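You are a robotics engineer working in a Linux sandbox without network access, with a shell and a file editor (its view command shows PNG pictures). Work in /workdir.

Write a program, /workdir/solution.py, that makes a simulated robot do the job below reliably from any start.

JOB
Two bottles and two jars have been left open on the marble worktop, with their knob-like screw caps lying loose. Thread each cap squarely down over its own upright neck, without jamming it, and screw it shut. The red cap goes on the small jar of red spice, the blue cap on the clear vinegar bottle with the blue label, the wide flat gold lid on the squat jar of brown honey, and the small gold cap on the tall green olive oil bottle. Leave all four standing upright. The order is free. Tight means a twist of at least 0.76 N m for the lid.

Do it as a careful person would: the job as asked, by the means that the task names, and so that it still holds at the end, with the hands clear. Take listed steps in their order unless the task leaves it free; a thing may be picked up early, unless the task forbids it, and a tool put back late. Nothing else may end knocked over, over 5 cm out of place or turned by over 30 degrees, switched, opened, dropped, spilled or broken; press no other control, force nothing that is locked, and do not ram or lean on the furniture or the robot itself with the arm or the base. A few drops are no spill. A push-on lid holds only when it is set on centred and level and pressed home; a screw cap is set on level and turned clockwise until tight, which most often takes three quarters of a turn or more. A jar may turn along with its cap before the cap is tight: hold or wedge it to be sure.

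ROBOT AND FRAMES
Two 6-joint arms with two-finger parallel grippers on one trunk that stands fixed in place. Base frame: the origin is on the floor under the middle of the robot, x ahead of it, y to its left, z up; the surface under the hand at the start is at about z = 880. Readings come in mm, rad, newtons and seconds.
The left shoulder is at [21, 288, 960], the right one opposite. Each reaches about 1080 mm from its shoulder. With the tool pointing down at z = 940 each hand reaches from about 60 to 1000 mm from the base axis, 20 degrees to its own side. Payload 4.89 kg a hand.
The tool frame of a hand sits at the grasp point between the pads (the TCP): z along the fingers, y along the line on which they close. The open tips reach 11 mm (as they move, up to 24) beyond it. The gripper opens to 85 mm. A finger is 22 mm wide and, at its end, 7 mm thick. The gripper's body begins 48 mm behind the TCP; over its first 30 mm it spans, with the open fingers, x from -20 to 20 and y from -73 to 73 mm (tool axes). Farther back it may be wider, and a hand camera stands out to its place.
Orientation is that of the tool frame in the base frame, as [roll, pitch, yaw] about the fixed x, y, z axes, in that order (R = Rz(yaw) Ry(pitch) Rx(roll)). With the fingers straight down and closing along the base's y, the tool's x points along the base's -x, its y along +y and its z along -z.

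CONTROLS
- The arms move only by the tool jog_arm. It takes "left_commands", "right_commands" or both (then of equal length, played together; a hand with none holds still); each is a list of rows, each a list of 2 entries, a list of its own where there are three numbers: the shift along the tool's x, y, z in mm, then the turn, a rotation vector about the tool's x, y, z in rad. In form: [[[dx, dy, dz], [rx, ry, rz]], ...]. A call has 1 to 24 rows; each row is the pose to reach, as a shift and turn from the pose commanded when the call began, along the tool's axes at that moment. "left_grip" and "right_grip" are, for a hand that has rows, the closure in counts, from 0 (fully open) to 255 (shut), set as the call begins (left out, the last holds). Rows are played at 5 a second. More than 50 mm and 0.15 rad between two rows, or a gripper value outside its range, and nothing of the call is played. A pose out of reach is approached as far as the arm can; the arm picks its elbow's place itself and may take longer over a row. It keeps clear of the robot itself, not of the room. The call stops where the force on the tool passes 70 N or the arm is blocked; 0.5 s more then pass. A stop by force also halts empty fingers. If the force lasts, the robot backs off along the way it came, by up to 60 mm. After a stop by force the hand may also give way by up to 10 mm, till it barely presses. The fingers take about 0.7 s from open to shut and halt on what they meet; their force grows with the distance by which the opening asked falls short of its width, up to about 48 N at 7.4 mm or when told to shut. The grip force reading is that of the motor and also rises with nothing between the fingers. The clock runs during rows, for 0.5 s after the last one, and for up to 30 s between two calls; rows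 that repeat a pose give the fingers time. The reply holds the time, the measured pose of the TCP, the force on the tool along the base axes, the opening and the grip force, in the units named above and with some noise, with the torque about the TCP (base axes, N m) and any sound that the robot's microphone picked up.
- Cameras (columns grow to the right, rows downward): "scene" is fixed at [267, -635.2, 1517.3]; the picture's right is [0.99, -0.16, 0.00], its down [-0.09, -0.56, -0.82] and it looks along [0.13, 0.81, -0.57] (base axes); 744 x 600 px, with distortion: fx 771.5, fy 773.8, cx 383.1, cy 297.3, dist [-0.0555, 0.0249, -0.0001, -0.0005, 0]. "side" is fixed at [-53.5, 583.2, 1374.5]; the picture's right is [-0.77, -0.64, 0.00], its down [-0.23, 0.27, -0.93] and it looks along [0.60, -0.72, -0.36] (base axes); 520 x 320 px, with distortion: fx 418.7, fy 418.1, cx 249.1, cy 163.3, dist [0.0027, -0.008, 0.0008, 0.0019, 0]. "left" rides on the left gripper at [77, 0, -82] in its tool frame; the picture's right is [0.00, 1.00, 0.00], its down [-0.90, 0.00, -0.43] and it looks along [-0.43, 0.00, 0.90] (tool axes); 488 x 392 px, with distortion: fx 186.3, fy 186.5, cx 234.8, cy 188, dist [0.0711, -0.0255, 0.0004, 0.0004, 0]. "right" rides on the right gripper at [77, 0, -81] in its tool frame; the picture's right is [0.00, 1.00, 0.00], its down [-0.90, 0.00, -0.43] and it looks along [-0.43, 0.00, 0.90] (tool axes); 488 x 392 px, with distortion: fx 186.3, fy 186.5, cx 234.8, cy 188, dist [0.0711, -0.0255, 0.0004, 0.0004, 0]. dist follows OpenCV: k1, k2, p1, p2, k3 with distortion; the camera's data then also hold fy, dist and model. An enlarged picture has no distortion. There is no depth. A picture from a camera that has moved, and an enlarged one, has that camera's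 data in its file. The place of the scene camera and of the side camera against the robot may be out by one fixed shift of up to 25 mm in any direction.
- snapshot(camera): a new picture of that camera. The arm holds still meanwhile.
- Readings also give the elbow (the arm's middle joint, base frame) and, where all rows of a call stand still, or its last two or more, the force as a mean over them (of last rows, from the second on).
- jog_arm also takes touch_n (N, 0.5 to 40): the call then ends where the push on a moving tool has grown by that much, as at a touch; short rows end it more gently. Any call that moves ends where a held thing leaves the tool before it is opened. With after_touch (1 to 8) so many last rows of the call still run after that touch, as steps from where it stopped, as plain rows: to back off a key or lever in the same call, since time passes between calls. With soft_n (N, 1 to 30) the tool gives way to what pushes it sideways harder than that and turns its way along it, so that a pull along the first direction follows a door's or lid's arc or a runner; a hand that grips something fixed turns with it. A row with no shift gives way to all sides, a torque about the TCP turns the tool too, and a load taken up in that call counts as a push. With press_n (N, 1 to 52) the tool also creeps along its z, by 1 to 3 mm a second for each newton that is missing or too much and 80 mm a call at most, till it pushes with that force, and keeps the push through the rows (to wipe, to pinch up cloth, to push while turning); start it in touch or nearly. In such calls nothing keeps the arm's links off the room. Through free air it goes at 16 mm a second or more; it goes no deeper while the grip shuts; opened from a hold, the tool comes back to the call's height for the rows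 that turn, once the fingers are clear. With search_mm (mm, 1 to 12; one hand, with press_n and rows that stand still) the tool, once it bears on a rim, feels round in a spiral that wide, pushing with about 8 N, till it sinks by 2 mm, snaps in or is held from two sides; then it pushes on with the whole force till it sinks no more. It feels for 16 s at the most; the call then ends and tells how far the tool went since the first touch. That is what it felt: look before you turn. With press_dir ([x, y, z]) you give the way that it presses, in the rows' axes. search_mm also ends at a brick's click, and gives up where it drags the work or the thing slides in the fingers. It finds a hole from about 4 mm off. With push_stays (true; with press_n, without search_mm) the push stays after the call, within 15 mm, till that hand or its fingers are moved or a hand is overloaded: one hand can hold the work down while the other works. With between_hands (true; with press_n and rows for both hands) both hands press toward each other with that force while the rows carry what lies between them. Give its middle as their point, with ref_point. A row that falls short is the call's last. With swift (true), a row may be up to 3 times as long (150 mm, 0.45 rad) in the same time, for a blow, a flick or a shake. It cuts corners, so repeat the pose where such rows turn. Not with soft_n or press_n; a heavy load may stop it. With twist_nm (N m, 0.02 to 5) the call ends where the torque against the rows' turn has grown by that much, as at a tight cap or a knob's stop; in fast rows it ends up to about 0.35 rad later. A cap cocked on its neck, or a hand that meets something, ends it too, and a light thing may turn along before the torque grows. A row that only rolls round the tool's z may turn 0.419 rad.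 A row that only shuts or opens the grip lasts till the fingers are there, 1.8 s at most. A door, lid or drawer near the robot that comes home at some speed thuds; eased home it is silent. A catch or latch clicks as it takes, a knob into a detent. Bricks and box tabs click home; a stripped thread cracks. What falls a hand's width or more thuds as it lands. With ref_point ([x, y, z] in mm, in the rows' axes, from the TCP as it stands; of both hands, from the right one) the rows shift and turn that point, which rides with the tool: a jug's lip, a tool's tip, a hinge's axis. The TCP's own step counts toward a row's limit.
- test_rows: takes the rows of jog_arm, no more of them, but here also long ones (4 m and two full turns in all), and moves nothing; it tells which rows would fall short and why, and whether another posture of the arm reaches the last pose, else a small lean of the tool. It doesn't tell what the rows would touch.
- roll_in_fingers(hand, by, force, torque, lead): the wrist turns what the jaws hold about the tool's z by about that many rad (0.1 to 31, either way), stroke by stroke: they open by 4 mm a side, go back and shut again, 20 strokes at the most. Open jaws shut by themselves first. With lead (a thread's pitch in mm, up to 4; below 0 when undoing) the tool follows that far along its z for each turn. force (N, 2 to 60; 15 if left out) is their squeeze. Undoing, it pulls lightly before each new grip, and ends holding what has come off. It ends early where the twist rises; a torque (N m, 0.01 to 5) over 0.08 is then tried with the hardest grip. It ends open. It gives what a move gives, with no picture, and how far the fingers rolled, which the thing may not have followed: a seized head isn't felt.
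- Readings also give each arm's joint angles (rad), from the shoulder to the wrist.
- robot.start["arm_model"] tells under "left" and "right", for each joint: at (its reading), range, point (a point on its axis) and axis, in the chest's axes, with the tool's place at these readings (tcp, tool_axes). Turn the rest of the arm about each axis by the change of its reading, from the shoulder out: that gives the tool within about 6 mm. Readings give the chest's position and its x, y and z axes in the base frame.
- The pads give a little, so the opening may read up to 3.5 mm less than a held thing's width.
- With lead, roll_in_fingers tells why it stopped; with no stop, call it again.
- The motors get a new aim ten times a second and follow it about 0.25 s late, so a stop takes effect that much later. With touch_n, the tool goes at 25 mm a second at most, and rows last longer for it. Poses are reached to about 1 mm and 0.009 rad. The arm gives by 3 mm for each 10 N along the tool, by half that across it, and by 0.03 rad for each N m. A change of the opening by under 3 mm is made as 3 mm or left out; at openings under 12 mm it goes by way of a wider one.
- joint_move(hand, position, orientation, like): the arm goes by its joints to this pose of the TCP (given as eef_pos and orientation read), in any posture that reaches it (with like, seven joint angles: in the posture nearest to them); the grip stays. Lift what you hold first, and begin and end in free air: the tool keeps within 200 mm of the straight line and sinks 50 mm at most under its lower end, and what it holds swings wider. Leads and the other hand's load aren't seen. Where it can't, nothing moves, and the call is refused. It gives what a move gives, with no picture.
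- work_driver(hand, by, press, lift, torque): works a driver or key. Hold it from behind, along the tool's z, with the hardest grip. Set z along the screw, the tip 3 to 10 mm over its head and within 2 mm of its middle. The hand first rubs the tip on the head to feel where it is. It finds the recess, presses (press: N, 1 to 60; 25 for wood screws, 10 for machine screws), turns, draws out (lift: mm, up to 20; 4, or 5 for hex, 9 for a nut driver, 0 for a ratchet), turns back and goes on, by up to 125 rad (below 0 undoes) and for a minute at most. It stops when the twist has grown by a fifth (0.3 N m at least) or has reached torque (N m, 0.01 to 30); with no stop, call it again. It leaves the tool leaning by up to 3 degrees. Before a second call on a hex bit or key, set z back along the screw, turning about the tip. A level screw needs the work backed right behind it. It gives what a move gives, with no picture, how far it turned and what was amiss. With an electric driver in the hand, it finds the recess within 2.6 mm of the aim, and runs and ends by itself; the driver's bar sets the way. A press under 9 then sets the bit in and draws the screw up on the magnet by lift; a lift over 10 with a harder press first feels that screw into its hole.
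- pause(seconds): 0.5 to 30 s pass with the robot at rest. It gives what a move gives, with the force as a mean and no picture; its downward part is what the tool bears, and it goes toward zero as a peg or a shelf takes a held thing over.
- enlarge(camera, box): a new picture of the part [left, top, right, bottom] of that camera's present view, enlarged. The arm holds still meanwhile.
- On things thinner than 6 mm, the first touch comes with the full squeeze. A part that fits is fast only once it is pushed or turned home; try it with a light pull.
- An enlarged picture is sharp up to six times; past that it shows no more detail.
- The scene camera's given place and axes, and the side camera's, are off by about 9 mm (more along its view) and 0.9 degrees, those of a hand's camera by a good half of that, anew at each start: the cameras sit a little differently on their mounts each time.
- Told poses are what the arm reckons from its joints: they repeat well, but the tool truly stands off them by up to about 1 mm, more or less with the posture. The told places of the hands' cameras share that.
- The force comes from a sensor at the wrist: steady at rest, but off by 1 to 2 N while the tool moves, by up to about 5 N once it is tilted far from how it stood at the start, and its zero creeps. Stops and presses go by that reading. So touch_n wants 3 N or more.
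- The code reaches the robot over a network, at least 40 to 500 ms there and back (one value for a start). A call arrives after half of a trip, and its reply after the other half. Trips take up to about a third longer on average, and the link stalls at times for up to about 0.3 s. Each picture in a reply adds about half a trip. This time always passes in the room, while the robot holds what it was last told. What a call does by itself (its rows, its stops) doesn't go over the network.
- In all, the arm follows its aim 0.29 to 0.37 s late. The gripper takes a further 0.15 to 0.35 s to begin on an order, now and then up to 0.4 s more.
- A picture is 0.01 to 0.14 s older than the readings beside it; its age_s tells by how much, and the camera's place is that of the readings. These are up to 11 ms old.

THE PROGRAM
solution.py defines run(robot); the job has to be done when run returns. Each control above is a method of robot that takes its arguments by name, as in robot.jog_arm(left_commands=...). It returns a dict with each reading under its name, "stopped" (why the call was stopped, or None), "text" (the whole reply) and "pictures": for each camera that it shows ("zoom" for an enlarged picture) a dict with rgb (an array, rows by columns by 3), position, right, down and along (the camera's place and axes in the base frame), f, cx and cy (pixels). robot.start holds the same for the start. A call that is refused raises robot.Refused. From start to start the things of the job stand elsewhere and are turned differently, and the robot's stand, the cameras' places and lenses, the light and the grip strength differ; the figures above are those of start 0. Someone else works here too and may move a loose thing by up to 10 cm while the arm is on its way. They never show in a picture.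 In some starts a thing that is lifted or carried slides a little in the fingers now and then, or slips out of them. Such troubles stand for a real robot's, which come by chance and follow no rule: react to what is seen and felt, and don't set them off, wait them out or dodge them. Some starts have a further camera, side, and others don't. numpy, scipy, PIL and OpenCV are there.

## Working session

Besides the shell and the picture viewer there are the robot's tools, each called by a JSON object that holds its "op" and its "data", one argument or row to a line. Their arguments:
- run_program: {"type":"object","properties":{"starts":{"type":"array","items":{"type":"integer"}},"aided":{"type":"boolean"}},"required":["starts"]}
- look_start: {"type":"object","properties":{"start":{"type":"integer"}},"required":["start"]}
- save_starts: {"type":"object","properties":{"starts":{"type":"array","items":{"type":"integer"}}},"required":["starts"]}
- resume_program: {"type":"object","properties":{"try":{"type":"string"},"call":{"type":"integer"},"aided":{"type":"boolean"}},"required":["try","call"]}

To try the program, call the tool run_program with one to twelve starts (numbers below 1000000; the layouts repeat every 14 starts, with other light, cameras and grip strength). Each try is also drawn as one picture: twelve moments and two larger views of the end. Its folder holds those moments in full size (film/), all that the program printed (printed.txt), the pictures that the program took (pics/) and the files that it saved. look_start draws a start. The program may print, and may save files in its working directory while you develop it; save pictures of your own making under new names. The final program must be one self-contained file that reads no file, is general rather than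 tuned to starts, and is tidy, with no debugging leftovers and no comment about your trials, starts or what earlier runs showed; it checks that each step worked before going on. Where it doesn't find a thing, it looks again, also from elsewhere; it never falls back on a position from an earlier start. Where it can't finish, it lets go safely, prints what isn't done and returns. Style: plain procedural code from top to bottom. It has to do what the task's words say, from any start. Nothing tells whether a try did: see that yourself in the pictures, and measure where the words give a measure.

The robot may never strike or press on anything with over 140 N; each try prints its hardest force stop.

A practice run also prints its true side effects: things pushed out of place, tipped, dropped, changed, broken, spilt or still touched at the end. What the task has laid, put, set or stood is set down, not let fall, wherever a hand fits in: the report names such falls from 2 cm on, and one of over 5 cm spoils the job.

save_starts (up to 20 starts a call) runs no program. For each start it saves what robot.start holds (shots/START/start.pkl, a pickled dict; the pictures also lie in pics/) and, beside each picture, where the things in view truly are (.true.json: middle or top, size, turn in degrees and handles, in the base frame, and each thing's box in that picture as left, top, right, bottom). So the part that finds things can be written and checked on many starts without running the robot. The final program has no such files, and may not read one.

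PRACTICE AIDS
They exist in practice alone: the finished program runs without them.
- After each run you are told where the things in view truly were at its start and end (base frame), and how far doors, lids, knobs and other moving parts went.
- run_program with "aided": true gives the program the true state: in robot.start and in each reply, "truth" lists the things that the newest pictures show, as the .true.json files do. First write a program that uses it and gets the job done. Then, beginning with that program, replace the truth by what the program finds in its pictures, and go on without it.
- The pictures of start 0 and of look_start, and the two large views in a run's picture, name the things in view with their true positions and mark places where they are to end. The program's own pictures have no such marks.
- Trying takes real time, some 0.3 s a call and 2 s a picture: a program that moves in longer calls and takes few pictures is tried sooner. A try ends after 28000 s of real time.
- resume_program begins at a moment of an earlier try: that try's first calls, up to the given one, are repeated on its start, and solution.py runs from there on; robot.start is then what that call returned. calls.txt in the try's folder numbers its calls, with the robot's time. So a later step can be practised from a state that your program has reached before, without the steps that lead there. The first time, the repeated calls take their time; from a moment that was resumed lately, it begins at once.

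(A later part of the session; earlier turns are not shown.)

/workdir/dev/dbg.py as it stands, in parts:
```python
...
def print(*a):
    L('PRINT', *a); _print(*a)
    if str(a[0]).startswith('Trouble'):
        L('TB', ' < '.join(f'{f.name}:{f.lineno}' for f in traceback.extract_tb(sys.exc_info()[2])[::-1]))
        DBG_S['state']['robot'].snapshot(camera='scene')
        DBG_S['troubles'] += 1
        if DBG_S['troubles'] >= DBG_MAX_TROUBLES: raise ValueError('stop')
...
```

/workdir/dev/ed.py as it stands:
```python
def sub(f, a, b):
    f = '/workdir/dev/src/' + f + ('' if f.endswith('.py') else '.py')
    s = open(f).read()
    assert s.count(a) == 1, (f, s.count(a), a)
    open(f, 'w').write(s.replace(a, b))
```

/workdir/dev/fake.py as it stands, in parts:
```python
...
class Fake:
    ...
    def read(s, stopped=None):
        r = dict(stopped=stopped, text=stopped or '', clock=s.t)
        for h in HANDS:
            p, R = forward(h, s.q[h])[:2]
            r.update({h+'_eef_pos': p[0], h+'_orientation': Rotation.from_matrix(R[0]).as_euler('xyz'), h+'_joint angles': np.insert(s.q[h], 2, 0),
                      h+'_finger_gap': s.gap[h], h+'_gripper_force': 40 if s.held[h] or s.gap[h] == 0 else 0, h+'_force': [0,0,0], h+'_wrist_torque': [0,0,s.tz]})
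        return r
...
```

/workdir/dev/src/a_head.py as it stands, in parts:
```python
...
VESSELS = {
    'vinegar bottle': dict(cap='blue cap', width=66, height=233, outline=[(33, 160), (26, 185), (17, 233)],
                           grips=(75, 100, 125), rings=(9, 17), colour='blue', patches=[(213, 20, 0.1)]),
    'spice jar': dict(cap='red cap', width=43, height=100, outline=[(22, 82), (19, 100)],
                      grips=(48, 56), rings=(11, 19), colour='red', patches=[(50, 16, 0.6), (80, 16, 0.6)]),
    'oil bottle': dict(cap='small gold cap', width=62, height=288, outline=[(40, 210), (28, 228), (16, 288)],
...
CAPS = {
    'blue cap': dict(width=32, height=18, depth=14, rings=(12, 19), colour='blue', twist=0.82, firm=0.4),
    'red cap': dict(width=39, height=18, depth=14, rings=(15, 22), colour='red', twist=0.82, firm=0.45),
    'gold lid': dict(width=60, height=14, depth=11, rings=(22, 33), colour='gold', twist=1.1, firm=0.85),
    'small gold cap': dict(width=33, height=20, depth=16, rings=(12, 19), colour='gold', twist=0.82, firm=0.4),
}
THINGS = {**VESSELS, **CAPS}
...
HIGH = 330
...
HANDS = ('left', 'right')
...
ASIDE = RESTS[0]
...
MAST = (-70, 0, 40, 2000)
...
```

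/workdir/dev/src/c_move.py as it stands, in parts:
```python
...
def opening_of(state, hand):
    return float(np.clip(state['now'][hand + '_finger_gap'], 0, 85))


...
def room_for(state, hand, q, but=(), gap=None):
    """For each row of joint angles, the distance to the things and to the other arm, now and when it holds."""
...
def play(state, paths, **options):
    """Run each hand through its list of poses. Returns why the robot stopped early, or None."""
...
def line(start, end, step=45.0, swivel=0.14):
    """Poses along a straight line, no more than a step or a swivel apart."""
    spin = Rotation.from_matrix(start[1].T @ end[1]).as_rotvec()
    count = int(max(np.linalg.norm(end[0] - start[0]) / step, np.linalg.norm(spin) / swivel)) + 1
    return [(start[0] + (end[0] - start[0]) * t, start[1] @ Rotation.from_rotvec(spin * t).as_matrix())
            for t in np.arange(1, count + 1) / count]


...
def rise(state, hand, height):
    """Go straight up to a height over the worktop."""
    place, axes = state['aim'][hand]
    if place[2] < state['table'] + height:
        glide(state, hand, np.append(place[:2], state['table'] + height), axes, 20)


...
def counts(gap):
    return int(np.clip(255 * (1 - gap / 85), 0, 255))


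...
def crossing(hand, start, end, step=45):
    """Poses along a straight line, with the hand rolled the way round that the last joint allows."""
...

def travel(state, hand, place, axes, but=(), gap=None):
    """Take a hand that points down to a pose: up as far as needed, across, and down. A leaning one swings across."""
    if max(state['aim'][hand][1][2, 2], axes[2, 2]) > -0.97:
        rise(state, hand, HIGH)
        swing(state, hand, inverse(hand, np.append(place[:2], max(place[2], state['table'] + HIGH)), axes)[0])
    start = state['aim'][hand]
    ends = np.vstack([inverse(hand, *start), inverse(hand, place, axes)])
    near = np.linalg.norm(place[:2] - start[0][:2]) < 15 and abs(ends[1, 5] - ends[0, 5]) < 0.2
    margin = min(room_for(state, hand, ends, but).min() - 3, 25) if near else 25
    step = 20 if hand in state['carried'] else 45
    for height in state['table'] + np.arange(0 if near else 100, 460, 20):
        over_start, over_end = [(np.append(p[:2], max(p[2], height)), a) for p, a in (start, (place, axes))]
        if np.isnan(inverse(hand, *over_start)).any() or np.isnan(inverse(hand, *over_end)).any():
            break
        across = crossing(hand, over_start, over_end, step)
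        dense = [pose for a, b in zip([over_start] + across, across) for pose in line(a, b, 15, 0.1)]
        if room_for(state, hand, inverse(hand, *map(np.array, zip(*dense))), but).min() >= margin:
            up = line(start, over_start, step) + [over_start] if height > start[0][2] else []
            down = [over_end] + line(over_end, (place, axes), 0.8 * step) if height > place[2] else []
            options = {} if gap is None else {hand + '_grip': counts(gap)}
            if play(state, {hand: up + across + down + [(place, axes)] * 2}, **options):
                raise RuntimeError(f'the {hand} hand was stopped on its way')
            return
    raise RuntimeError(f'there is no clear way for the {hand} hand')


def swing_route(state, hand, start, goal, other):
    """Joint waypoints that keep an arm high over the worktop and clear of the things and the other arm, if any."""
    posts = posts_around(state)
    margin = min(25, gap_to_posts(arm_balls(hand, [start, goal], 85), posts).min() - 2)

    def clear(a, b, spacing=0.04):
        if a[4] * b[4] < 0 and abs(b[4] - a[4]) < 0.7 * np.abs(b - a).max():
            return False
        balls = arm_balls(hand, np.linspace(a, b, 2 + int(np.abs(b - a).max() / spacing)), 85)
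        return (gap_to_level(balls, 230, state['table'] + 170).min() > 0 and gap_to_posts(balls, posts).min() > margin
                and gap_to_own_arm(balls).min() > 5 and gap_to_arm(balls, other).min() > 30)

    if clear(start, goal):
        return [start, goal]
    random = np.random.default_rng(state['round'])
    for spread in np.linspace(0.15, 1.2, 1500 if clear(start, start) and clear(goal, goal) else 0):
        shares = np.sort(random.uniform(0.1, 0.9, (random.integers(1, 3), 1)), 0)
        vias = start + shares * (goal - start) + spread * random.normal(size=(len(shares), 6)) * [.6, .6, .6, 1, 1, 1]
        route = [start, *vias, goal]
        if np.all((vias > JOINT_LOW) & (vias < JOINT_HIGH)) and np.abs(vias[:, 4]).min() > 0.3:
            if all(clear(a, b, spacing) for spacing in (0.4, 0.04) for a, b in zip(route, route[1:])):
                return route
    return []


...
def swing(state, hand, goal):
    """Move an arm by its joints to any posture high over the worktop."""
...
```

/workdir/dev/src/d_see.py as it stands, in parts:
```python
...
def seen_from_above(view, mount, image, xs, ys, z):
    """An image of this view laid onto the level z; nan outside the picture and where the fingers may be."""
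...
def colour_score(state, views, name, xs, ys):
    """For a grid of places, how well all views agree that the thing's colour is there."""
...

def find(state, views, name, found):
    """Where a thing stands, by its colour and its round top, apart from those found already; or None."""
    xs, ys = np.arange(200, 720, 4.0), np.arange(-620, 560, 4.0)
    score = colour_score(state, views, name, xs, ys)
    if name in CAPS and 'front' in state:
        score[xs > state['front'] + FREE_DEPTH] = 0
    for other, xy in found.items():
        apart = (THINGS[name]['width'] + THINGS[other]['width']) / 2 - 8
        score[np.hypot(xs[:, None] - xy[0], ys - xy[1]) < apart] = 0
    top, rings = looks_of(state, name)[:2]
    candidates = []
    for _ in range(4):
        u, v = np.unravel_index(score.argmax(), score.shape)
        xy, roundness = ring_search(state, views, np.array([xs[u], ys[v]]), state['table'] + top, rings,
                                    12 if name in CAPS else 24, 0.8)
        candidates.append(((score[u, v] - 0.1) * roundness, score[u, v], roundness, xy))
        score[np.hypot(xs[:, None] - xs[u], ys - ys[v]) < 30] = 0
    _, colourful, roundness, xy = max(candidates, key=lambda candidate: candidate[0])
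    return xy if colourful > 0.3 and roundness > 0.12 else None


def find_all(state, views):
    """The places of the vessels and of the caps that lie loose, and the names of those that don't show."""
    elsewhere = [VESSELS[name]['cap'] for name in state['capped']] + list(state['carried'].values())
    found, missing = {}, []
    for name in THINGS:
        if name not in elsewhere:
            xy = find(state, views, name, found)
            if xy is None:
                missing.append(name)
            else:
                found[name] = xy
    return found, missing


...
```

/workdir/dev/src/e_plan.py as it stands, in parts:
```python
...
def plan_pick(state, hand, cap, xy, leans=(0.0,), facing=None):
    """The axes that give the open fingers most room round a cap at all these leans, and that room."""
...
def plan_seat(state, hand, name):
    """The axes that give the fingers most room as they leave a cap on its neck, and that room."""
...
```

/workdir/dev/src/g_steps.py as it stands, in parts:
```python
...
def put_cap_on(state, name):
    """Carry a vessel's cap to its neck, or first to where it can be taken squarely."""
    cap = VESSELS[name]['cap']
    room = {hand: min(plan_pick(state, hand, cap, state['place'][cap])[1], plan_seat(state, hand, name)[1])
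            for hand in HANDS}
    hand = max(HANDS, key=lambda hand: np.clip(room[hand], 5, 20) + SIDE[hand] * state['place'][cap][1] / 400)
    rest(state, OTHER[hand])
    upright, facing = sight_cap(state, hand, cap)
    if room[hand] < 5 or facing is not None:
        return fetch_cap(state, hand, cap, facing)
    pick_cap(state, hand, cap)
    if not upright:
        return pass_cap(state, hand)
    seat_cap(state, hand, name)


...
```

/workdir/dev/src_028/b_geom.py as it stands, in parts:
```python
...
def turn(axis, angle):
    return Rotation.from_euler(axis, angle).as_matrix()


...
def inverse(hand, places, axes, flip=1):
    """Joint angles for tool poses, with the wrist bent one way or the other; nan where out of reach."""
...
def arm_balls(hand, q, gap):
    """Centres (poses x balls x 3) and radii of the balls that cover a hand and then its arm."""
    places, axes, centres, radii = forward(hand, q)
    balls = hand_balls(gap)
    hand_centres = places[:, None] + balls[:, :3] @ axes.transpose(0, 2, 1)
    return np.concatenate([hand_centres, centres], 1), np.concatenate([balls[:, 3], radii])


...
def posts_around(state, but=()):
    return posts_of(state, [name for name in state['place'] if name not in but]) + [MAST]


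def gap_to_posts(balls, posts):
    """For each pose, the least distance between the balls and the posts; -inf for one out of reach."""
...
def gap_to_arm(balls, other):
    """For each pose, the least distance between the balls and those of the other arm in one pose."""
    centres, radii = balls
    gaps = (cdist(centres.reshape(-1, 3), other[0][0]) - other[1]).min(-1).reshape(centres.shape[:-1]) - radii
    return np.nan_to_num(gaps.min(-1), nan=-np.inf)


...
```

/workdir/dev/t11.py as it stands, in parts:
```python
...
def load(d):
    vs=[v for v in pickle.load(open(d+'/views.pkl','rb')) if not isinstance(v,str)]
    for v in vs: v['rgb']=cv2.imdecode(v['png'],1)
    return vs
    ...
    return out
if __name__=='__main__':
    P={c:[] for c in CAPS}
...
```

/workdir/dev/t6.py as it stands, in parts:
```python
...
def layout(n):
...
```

```bash
cd /workdir; grep -v '^FIND' runs/030_start10/log.txt | grep -B14 -m1 'no clear way' | cut -c1-260; grep -n 'gold!' runs/030_start13/log.txt | cut -c1-60,120-260 | tail -4; grep 'FIND small' runs/030_start13/log.txt | tail -3
```

```text
C 440 736.3 seat_cap_/seat_cap/feel_down/rise/glide   (l F1 g85) R[427.7, 217.2, 1198.6] y2.53 F[-0.6, 0.3, -0.6] T-0.01 g32.4/45 gold:(428,217,1182,145,0) 
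C 441 737.4 seat_cap_/seat_cap/feel_down/glide   (l F1 g85) R[428.0, 218.9, 1199.1] y2.54 F[-1.1, -0.2, -0.2] T-0.01 g32.4/45 gold:(428,219,1182,145,0) 
C 442 738.5 seat_cap_/seat_cap/feel_down/settle/glide   (l F1 g85) R[428.1, 218.8, 1199.9] y2.54 F[-0.9, -0.5, -0.2] T-0.01 g32.4/45 gold:(428,219,1183,145,0) 
C 443 740.8 seat_cap_/seat_cap/feel_down/sink/press {'press_n': 6}  (l F1 g85) R[428.0, 218.8, 1194.6] y2.54 F[-0.6, 0.5, 4.9] T0.01 g32.4/44 gold:(428,219,1178,145,0) 
C 444 743.0 seat_cap_/seat_cap/feel_down/sink/press {'press_n': 6}  (l F0 g85) R[428.0, 218.8, 1194.6] y2.54 F[-0.5, 1.0, 6.9] T0.02 g32.4/45  
FEEL [ 0.3  0.2 -0.4] side [ 0.06 -1.  ] T [-0.12 -0.14  0.02] F [-0.5, 1.0, 6.9] at [ 428.   218.8 1194.6]
C 445 744.2 seat_cap_/seat_cap/feel_down/rise/glide   (l F1 g85) R[428.4, 218.9, 1199.1] y2.54 F[-0.3, -0.5, -0.8] T0.0 g32.4/45 gold:(428,219,1182,145,0) 
C 446 745.3 seat_cap_/seat_cap/feel_down/glide   (l F1 g85) R[427.8, 217.3, 1199.2] y2.53 F[-1.2, 1.0, 0.4] T0.01 g32.4/44 gold:(428,218,1182,145,0) 
C 447 746.4 seat_cap_/seat_cap/feel_down/settle/glide   (l F1 g85) R[428.7, 218.1, 1200.2] y2.54 F[-0.8, -0.5, 0.0] T-0.01 g32.4/45 gold:(429,218,1183,145,0) 
C 448 748.7 seat_cap_/seat_cap/feel_down/sink/press {'press_n': 6}  (l F1 g85) R[428.4, 217.7, 1181.2] y2.54 F[-1.3, -0.6, 1.7] T0.01 g32.4/45 olive oil:(428,218,1024,-175,0) gold!(428,218,1165,145,0) 
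C 449 751.0 seat_cap_/seat_cap/feel_down/sink/press {'press_n': 6}  (l F1 g85) R[428.7, 217.5, 1181.2] y2.54 F[-1.2, -1.1, 5.2] T0.01 g32.4/45 gold:(429,218,1165,145,0) 
FEEL [  0.4  -0.3 -13.8] side [-0.8 -0.6] T [ 0.02 -0.07  0.01] F [-1.2, -1.1, 5.2] at [ 428.7  217.5 1181.2]
C 450 752.5 seat_cap_/seat_cap/grip {'right_grip': 120}  (l F0 g85) R[428.7, 217.5, 1181.2] y2.54 F[-0.6, -0.3, 0.2] T0.01 g45.3/0 gold:(428,218,1164,145,0) 
C 451 753.8 withdraw/rise/glide   (l F0 g85) R[428.7, 217.7, 1209.6] y2.54 F[-0.8, -0.4, -0.4] T0.0 g45.3/0  
PRINT Trouble: there is no clear way for the right hand
156:C 108 211.2 pick_cap/rise/glide   L[329.4, 220.2, 950.1],220,934,90,0) 
157:C 109 212.8 seat_cap_/glide   L[339.6, 220.1, 1002.0] y-219,986,90,10) 
158:C 110 214.4 seat_cap_/grip {'left_grip': 126}  L[339.6, 1 g85) gold!(456,191,890,59,180) 
FIND small gold cap None 0.32@453,187 0.07@441,-59 0.11@463,72 0.05@459,-79
FIND small gold cap None 0.34@455,190 0.06@472,5 0.11@449,-83 0.05@493,-68
FIND small gold cap None 0.34@455,189 0.06@468,7 0.04@467,-76 0.07@439,-58
```

View /workdir/runs/030_start13/film.png

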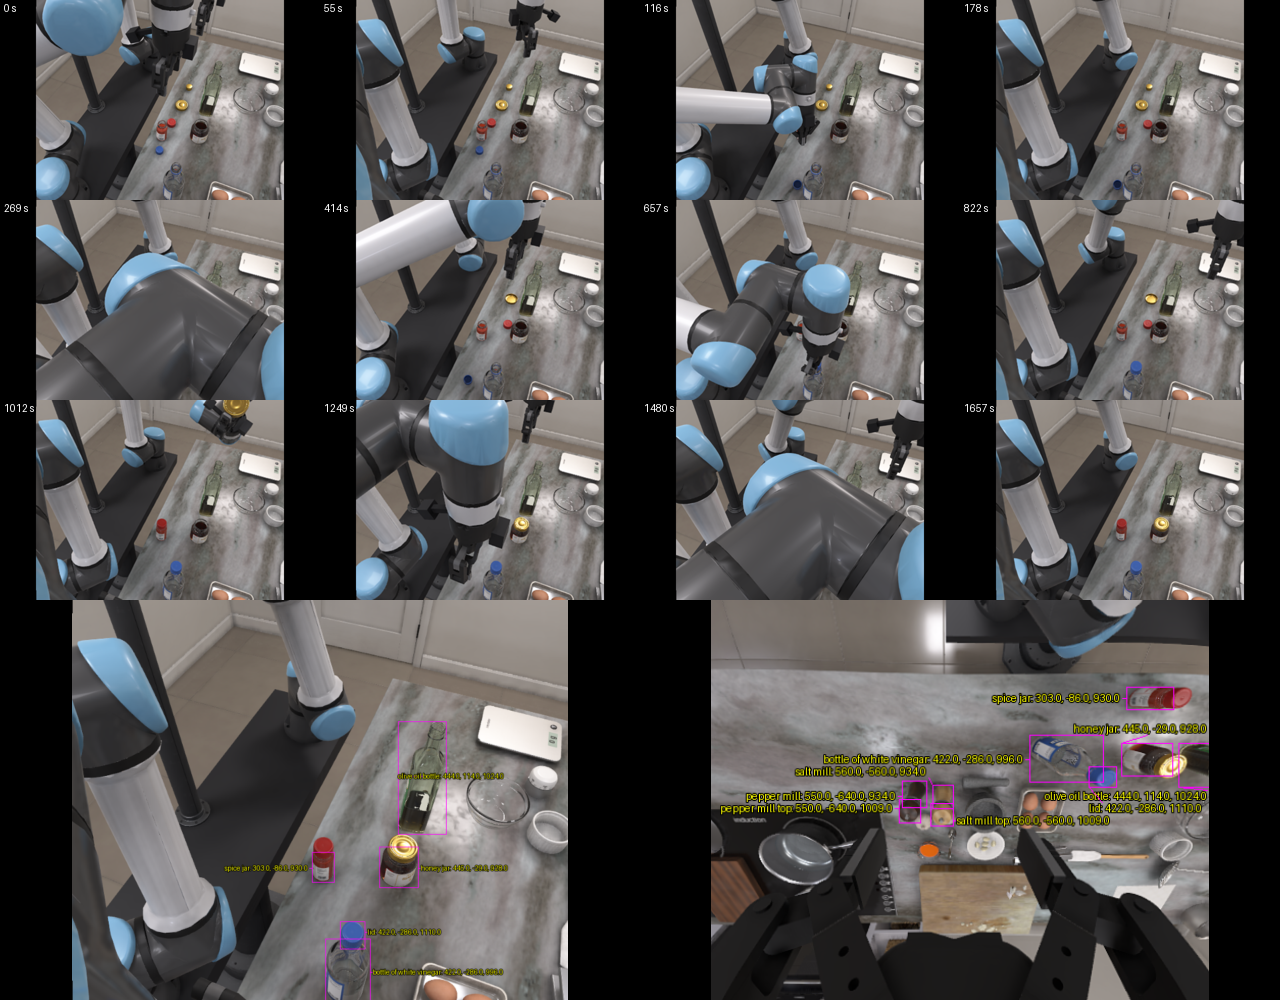

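```bash
cd /workdir/dev; cat > t16.py <<'E'
exec(open('/workdir/dev/t11.py').read().split("if __name__")[0])
vs=[v for v in load('/workdir/runs/030_start13') if v['caller']=='look_with_both' or v['caller']=='<listcomp>']
vs=vs[-18:]
st=dict(mount=vs[0]['mount'],table=vs[0]['table'],capped=vs[0]['capped'],front=320)
xs, ys = np.arange(200, 720, 4.0), np.arange(-620, 560, 4.0)
for n in (6,12,18):
    s=colour_score(st,vs[:n],'small gold cap',xs,ys); s[xs>520]=0
    print(n,'at cap',s[64,203].round(2))
    for _ in range(4):
        u,v=np.unravel_index(s.argmax(),s.shape); print('  ',xs[u],ys[v],s[u,v].round(2)); s[np.hypot(xs[:,None]-xs[u],ys-ys[v])<30]=0
span=np.arange(-50,50,0.5)
T=[np.nan_to_num(seen_from_above(v,v['mount'][v['hand']],v['rgb'],456+span,191+span,900)).astype(np.uint8) for v in vs]
cv2.imwrite('m_lost.png',np.vstack([np.hstack(T[i:i+6]) for i in (0,6,12)])[...,::-1])
E
python3 t16.py
```

```text
6 at cap 0.2
   456.0 92.0 0.28
   476.0 -44.0 0.22
   432.0 -12.0 0.2
   456.0 192.0 0.2
12 at cap 0.25
   452.0 192.0 0.25
   452.0 88.0 0.22
   456.0 -36.0 0.22
   444.0 -8.0 0.18
18 at cap 0.24
   452.0 192.0 0.24
   464.0 -36.0 0.2
   436.0 -4.0 0.18
   448.0 88.0 0.18
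```

View /workdir/dev/m_lost.png

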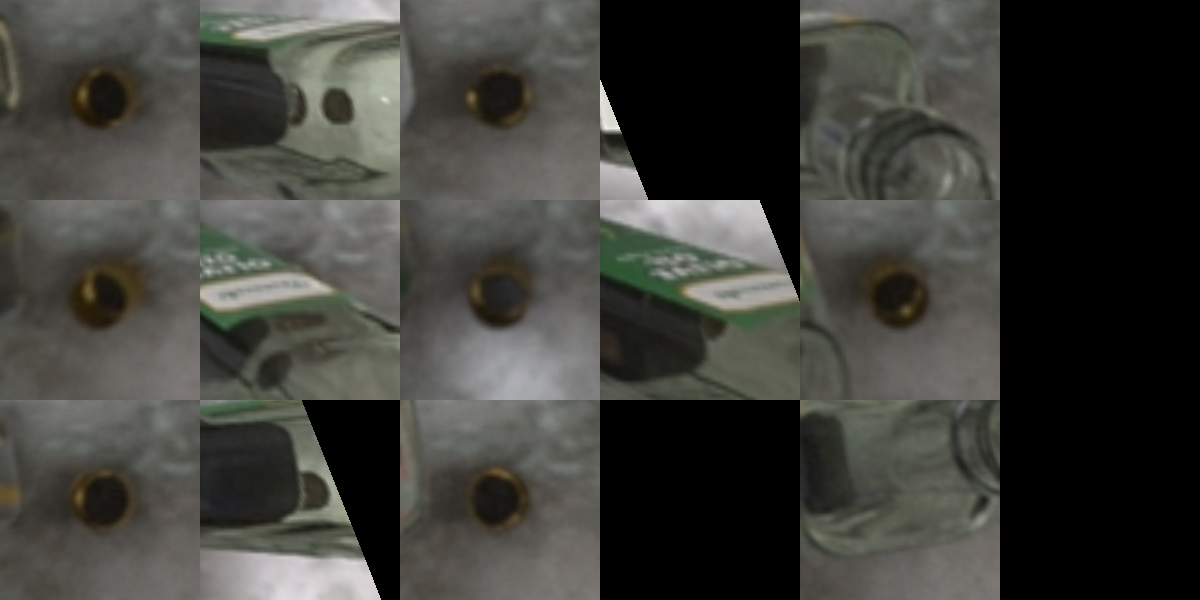

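```bash
cd /workdir/dev; cat > t17.py <<'E'
exec(open('t6.py').read().split("if __name__")[0])
st=layout(10); st['place']['oil bottle']=np.array([428.7,217.7]); st['capped']={'oil bottle','vinegar bottle','spice jar'}
axes=turn('z',2.54)@turn('x',np.pi)
for z in range(1210,1340,20):
    q=inverse('right',[428.7,217.7,z],axes); b=arm_balls('right',q,45)
    print(z,q,gap_to_posts(b,posts_around(st)),gap_to_arm(b,arm_balls('left',ASIDE,85)), gap_to_posts(b,[MAST]))
st['place']['small gold cap']=np.array([323.,226]); st['place']['gold lid']=np.array([420.,126]); st['capped'].remove('oil bottle')
for h in HANDS: print(h,plan_pick(st,h,'small gold cap',st['place']['small gold cap'])[1],plan_seat(st,h,'oil bottle')[1])
E
python3 t17.py
```

```text
1210 [[0.86 0.68 0.47 1.15 1.57 1.47]] [14.21] [190.4] [117.06]
1230 [[0.86 0.74 0.31 1.04 1.57 1.47]] [32.79] [187.54] [120.49]
1250 [[nan nan nan nan nan nan]] [-inf] [-inf] [-inf]
1270 [[nan nan nan nan nan nan]] [-inf] [-inf] [-inf]
1290 [[nan nan nan nan nan nan]] [-inf] [-inf] [-inf]
1310 [[nan nan nan nan nan nan]] [-inf] [-inf] [-inf]
1330 [[nan nan nan nan nan nan]] [-inf] [-inf] [-inf]
left 17.612791303432303 181.1808693185098
right 19.76472572955109 115.22345771726145
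```

```bash
cd /workdir/dev; python3 - <<'E'
from ed import sub
s=open('src/c_move.py').read()
a=s.index('def travel('); b=s.index('def swing_route')
s=s[:a]+'''def way_to(state, hand, place, axes, but):
    """Poses that take a hand that points down up as far as needed, across, and down; none if there is no such way."""
    start = state['aim'][hand]
    ends = np.vstack([inverse(hand, *start), inverse(hand, place, axes)])
    near = np.linalg.norm(place[:2] - start[0][:2]) < 15 and np.abs(axes - start[1]).max() < 0.2
    if not near and max(start[1][2, 2], axes[2, 2]) > -0.97:
        return []
    margin = min(room_for(state, hand, ends, but).min() - 3, 25) if near else 25
    step = 20 if hand in state['carried'] else 45
    for height in state['table'] + np.arange(0 if near else 100, 460, 20):
        over_start, over_end = [(np.append(p[:2], max(p[2], height)), a) for p, a in (start, (place, axes))]
        if np.isnan(inverse(hand, *over_start)).any() or np.isnan(inverse(hand, *over_end)).any():
            break
        across = crossing(hand, over_start, over_end, step)
        dense = [pose for a, b in zip([over_start] + across, across) for pose in line(a, b, 15, 0.1)]
        if room_for(state, hand, inverse(hand, *map(np.array, zip(*dense))), but).min() >= margin:
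            up = line(start, over_start, step) + [over_start] if height > start[0][2] else []
            down = [over_end] + line(over_end, (place, axes), 0.8 * step) if height > place[2] else []
            return up + across + down + [(place, axes)] * 2
    return []


def travel(state, hand, place, axes, but=(), gap=None):
    """Take a hand that points down to a pose; where it has no straight way, the arm swings across high up."""
    poses = way_to(state, hand, place, axes, but)
    if not poses:
        rise(state, hand, HIGH)
        swing(state, hand, inverse(hand, np.append(place[:2], max(place[2], state['table'] + HIGH)), axes)[0])
        poses = way_to(state, hand, place, axes, but)
    if not poses:
        raise RuntimeError(f'there is no clear way for the {hand} hand')
    if play(state, {hand: poses}, **({} if gap is None else {hand + '_grip': counts(gap)})):
        raise RuntimeError(f'the {hand} hand was stopped on its way')


'''+s[b:]
open('src/c_move.py','w').write(s)
sub('c_move', '''    """Joint waypoints that keep an arm high over the worktop and clear of the things and the other arm, if any."""
    posts = posts_around(state)
    margin = min(25, gap_to_posts(arm_balls(hand, [start, goal], 85), posts).min() - 2)
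''', '''    """Joint waypoints that keep an arm high over the worktop and clear of the things and the other arm, if any."""
    posts, gap = posts_around(state), opening_of(state, hand) if hand in state['carried'] else 85
    margin = min(25, gap_to_posts(arm_balls(hand, [start, goal], gap), posts).min() - 2)
''')
sub('c_move', "int(np.abs(b - a).max() / spacing)), 85)", "int(np.abs(b - a).max() / spacing)), gap)")
sub('g_steps', "np.clip(room[hand], 5, 20)", "np.clip(room[hand], 5, 15)")
sub('d_see', '''    _, colourful, roundness, xy = max(candidates, key=lambda candidate: candidate[0])
    return xy if colourful > 0.3 and roundness > 0.12 else None
''', '''    likeness, colourful, xy = max(candidates, key=lambda candidate: candidate[0])
    return xy if likeness > 0.028 and colourful > (0.18 if name in CAPS else 0.3) else None
''')
sub('d_see', "candidates.append(((score[u, v] - 0.1) * roundness, score[u, v], roundness, xy))", "candidates.append(((score[u, v] - 0.1) * roundness, score[u, v], xy))")
E
grep -n "RuntimeError, robot" src/g_steps.py
```

```text
384:        except (RuntimeError, robot.Refused) as trouble:
```

```bash
cd /workdir/dev; cat > t18.py <<'E'
exec(open('/workdir/dev/t11.py').read().split("if __name__")[0])
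import multiprocessing as mp
src=open('src/d_see.py').read()
exec(src[src.index('def find(state'):src.index('def find_all')].replace("return xy if likeness > 0.028 and colourful > (0.18 if name in CAPS else 0.3) else None","return xy,likeness,colourful").replace('def find(','def find2('))
def job(d):
    vs=load(d); out=[]; groups=[]; g=[]
    for v in vs:
        if v['caller'] in('look_with_both','<listcomp>') and v['mount'] and (not g or v['call']-g[-1]['call']<=2) and len(g)<6: g.append(v)
        else:
            if len(g)==6: groups.append(g)
            g=[v] if v['caller'] in('look_with_both','<listcomp>') and v['mount'] else []
    front=None
    for g in groups[:14]:
        st=dict(mount=g[0]['mount'],table=g[0]['table'],capped=g[0]['capped'],carried=g[0]['carried'])
        if front: st['front']=front
        found={}
        for name in THINGS:
            xy,l,c=find2(st,g,name,found)
            absent=name in [VESSELS[n]['cap'] for n in st['capped']]+list(st['carried'].values())
            if not absent: found[name]=xy
            out.append((name,absent,round(float(l),3),round(float(c),2),d[-11:],xy.round()))
        if not front: front=np.median([found[c][0] for c in CAPS])-5
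    return out
if __name__=='__main__':
    R=sum(mp.Pool(4).map(job,['/workdir/runs/026_start25','/workdir/runs/026_start33']+sorted(glob.glob('/workdir/runs/030_*'))),[])
    for name in THINGS:
        p=sorted([r for r in R if r[0]==name and not r[1]],key=lambda r:r[2]); a=sorted([r for r in R if r[0]==name and r[1]],key=lambda r:-r[2])
        print(name,len(p),'weakest present',[r[2:] for r in p[:3]]); print('     ',len(a),'strongest absent',[r[2:] for r in a[:3]])
E
nproc; time python3 t18.py
```

```text
2
vinegar bottle 74 weakest present [(0.173, 0.68, '026_start25', array([ 325., -395.])), (0.173, 0.68, '026_start25', array([ 325., -395.])), (0.176, 0.68, '026_start25', array([ 325., -395.]))]
      0 strongest absent []
spice jar 74 weakest present [(0.079, 0.55, '030_start13', array([320., -96.])), (0.081, 0.46, '030_start13', array([399.,   6.])), (0.089, 0.56, '030_start13', array([319., -97.]))]
      0 strongest absent []
oil bottle 74 weakest present [(0.153, 0.41, '030_start13', array([443., 114.])), (0.158, 0.81, '030_start13', array([440., 112.])), (0.168, 0.82, '030_start13', array([441., 114.]))]
      0 strongest absent []
honey jar 74 weakest present [(0.211, 0.51, '026_start25', array([441.,  58.])), (0.233, 0.56, '026_start25', array([441.,  58.])), (0.27, 0.64, '026_start25', array([441.,  58.]))]
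      0 strongest absent []
blue cap 34 weakest present [(0.526, 0.83, '030_start13', array([ 364., -280.])), (0.531, 0.83, '030_start13', array([ 363., -280.])), (0.57, 0.84, '026_start25', array([ 320., -200.]))]
      40 strongest absent [(0.027, 0.27, '026_start25', array([ 240., -455.])), (0.025, 0.36, '026_start25', array([ 253., -516.])), (0.022, 0.29, '026_start25', array([ 242., -458.]))]
red cap 51 weakest present [(0.155, 0.63, '030_start13', array([305., -88.])), (0.541, 0.82, '030_start13', array([387.,   9.])), (0.547, 0.82, '030_start13', array([387.,   9.]))]
      23 strongest absent [(0.03, 0.29, '/030_start5', array([441., -67.])), (0.029, 0.27, '/030_start1', array([ 472., -190.])), (0.028, 0.25, '030_start10', array([367., -95.]))]
gold lid 71 weakest present [(0.379, 0.75, '030_start10', array([419., 124.])), (0.38, 0.75, '030_start10', array([418., 124.])), (0.384, 0.75, '030_start10', array([418., 124.]))]
      3 strongest absent [(0.024, 0.24, '026_start25', array([451., 110.])), (0.022, 0.21, '026_start33', array([426., 181.])), (0.017, 0.23, '/030_start1', array([537., -86.]))]
small gold cap 63 weakest present [(0.031, 0.2, '030_start13', array([453., 188.])), (0.033, 0.2, '030_start13', array([456., 190.])), (0.033, 0.2, '030_start13', array([455., 188.]))]
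      11 strongest absent [(0.012, 0.21, '026_start33', array([344., 150.])), (0.011, 0.22, '026_start25', array([342.,  98.])), (0.011, 0.24, '026_start25', array([454., 106.]))]
real	0m56.961s
user	1m19.132s
sys	0m30.872s
```

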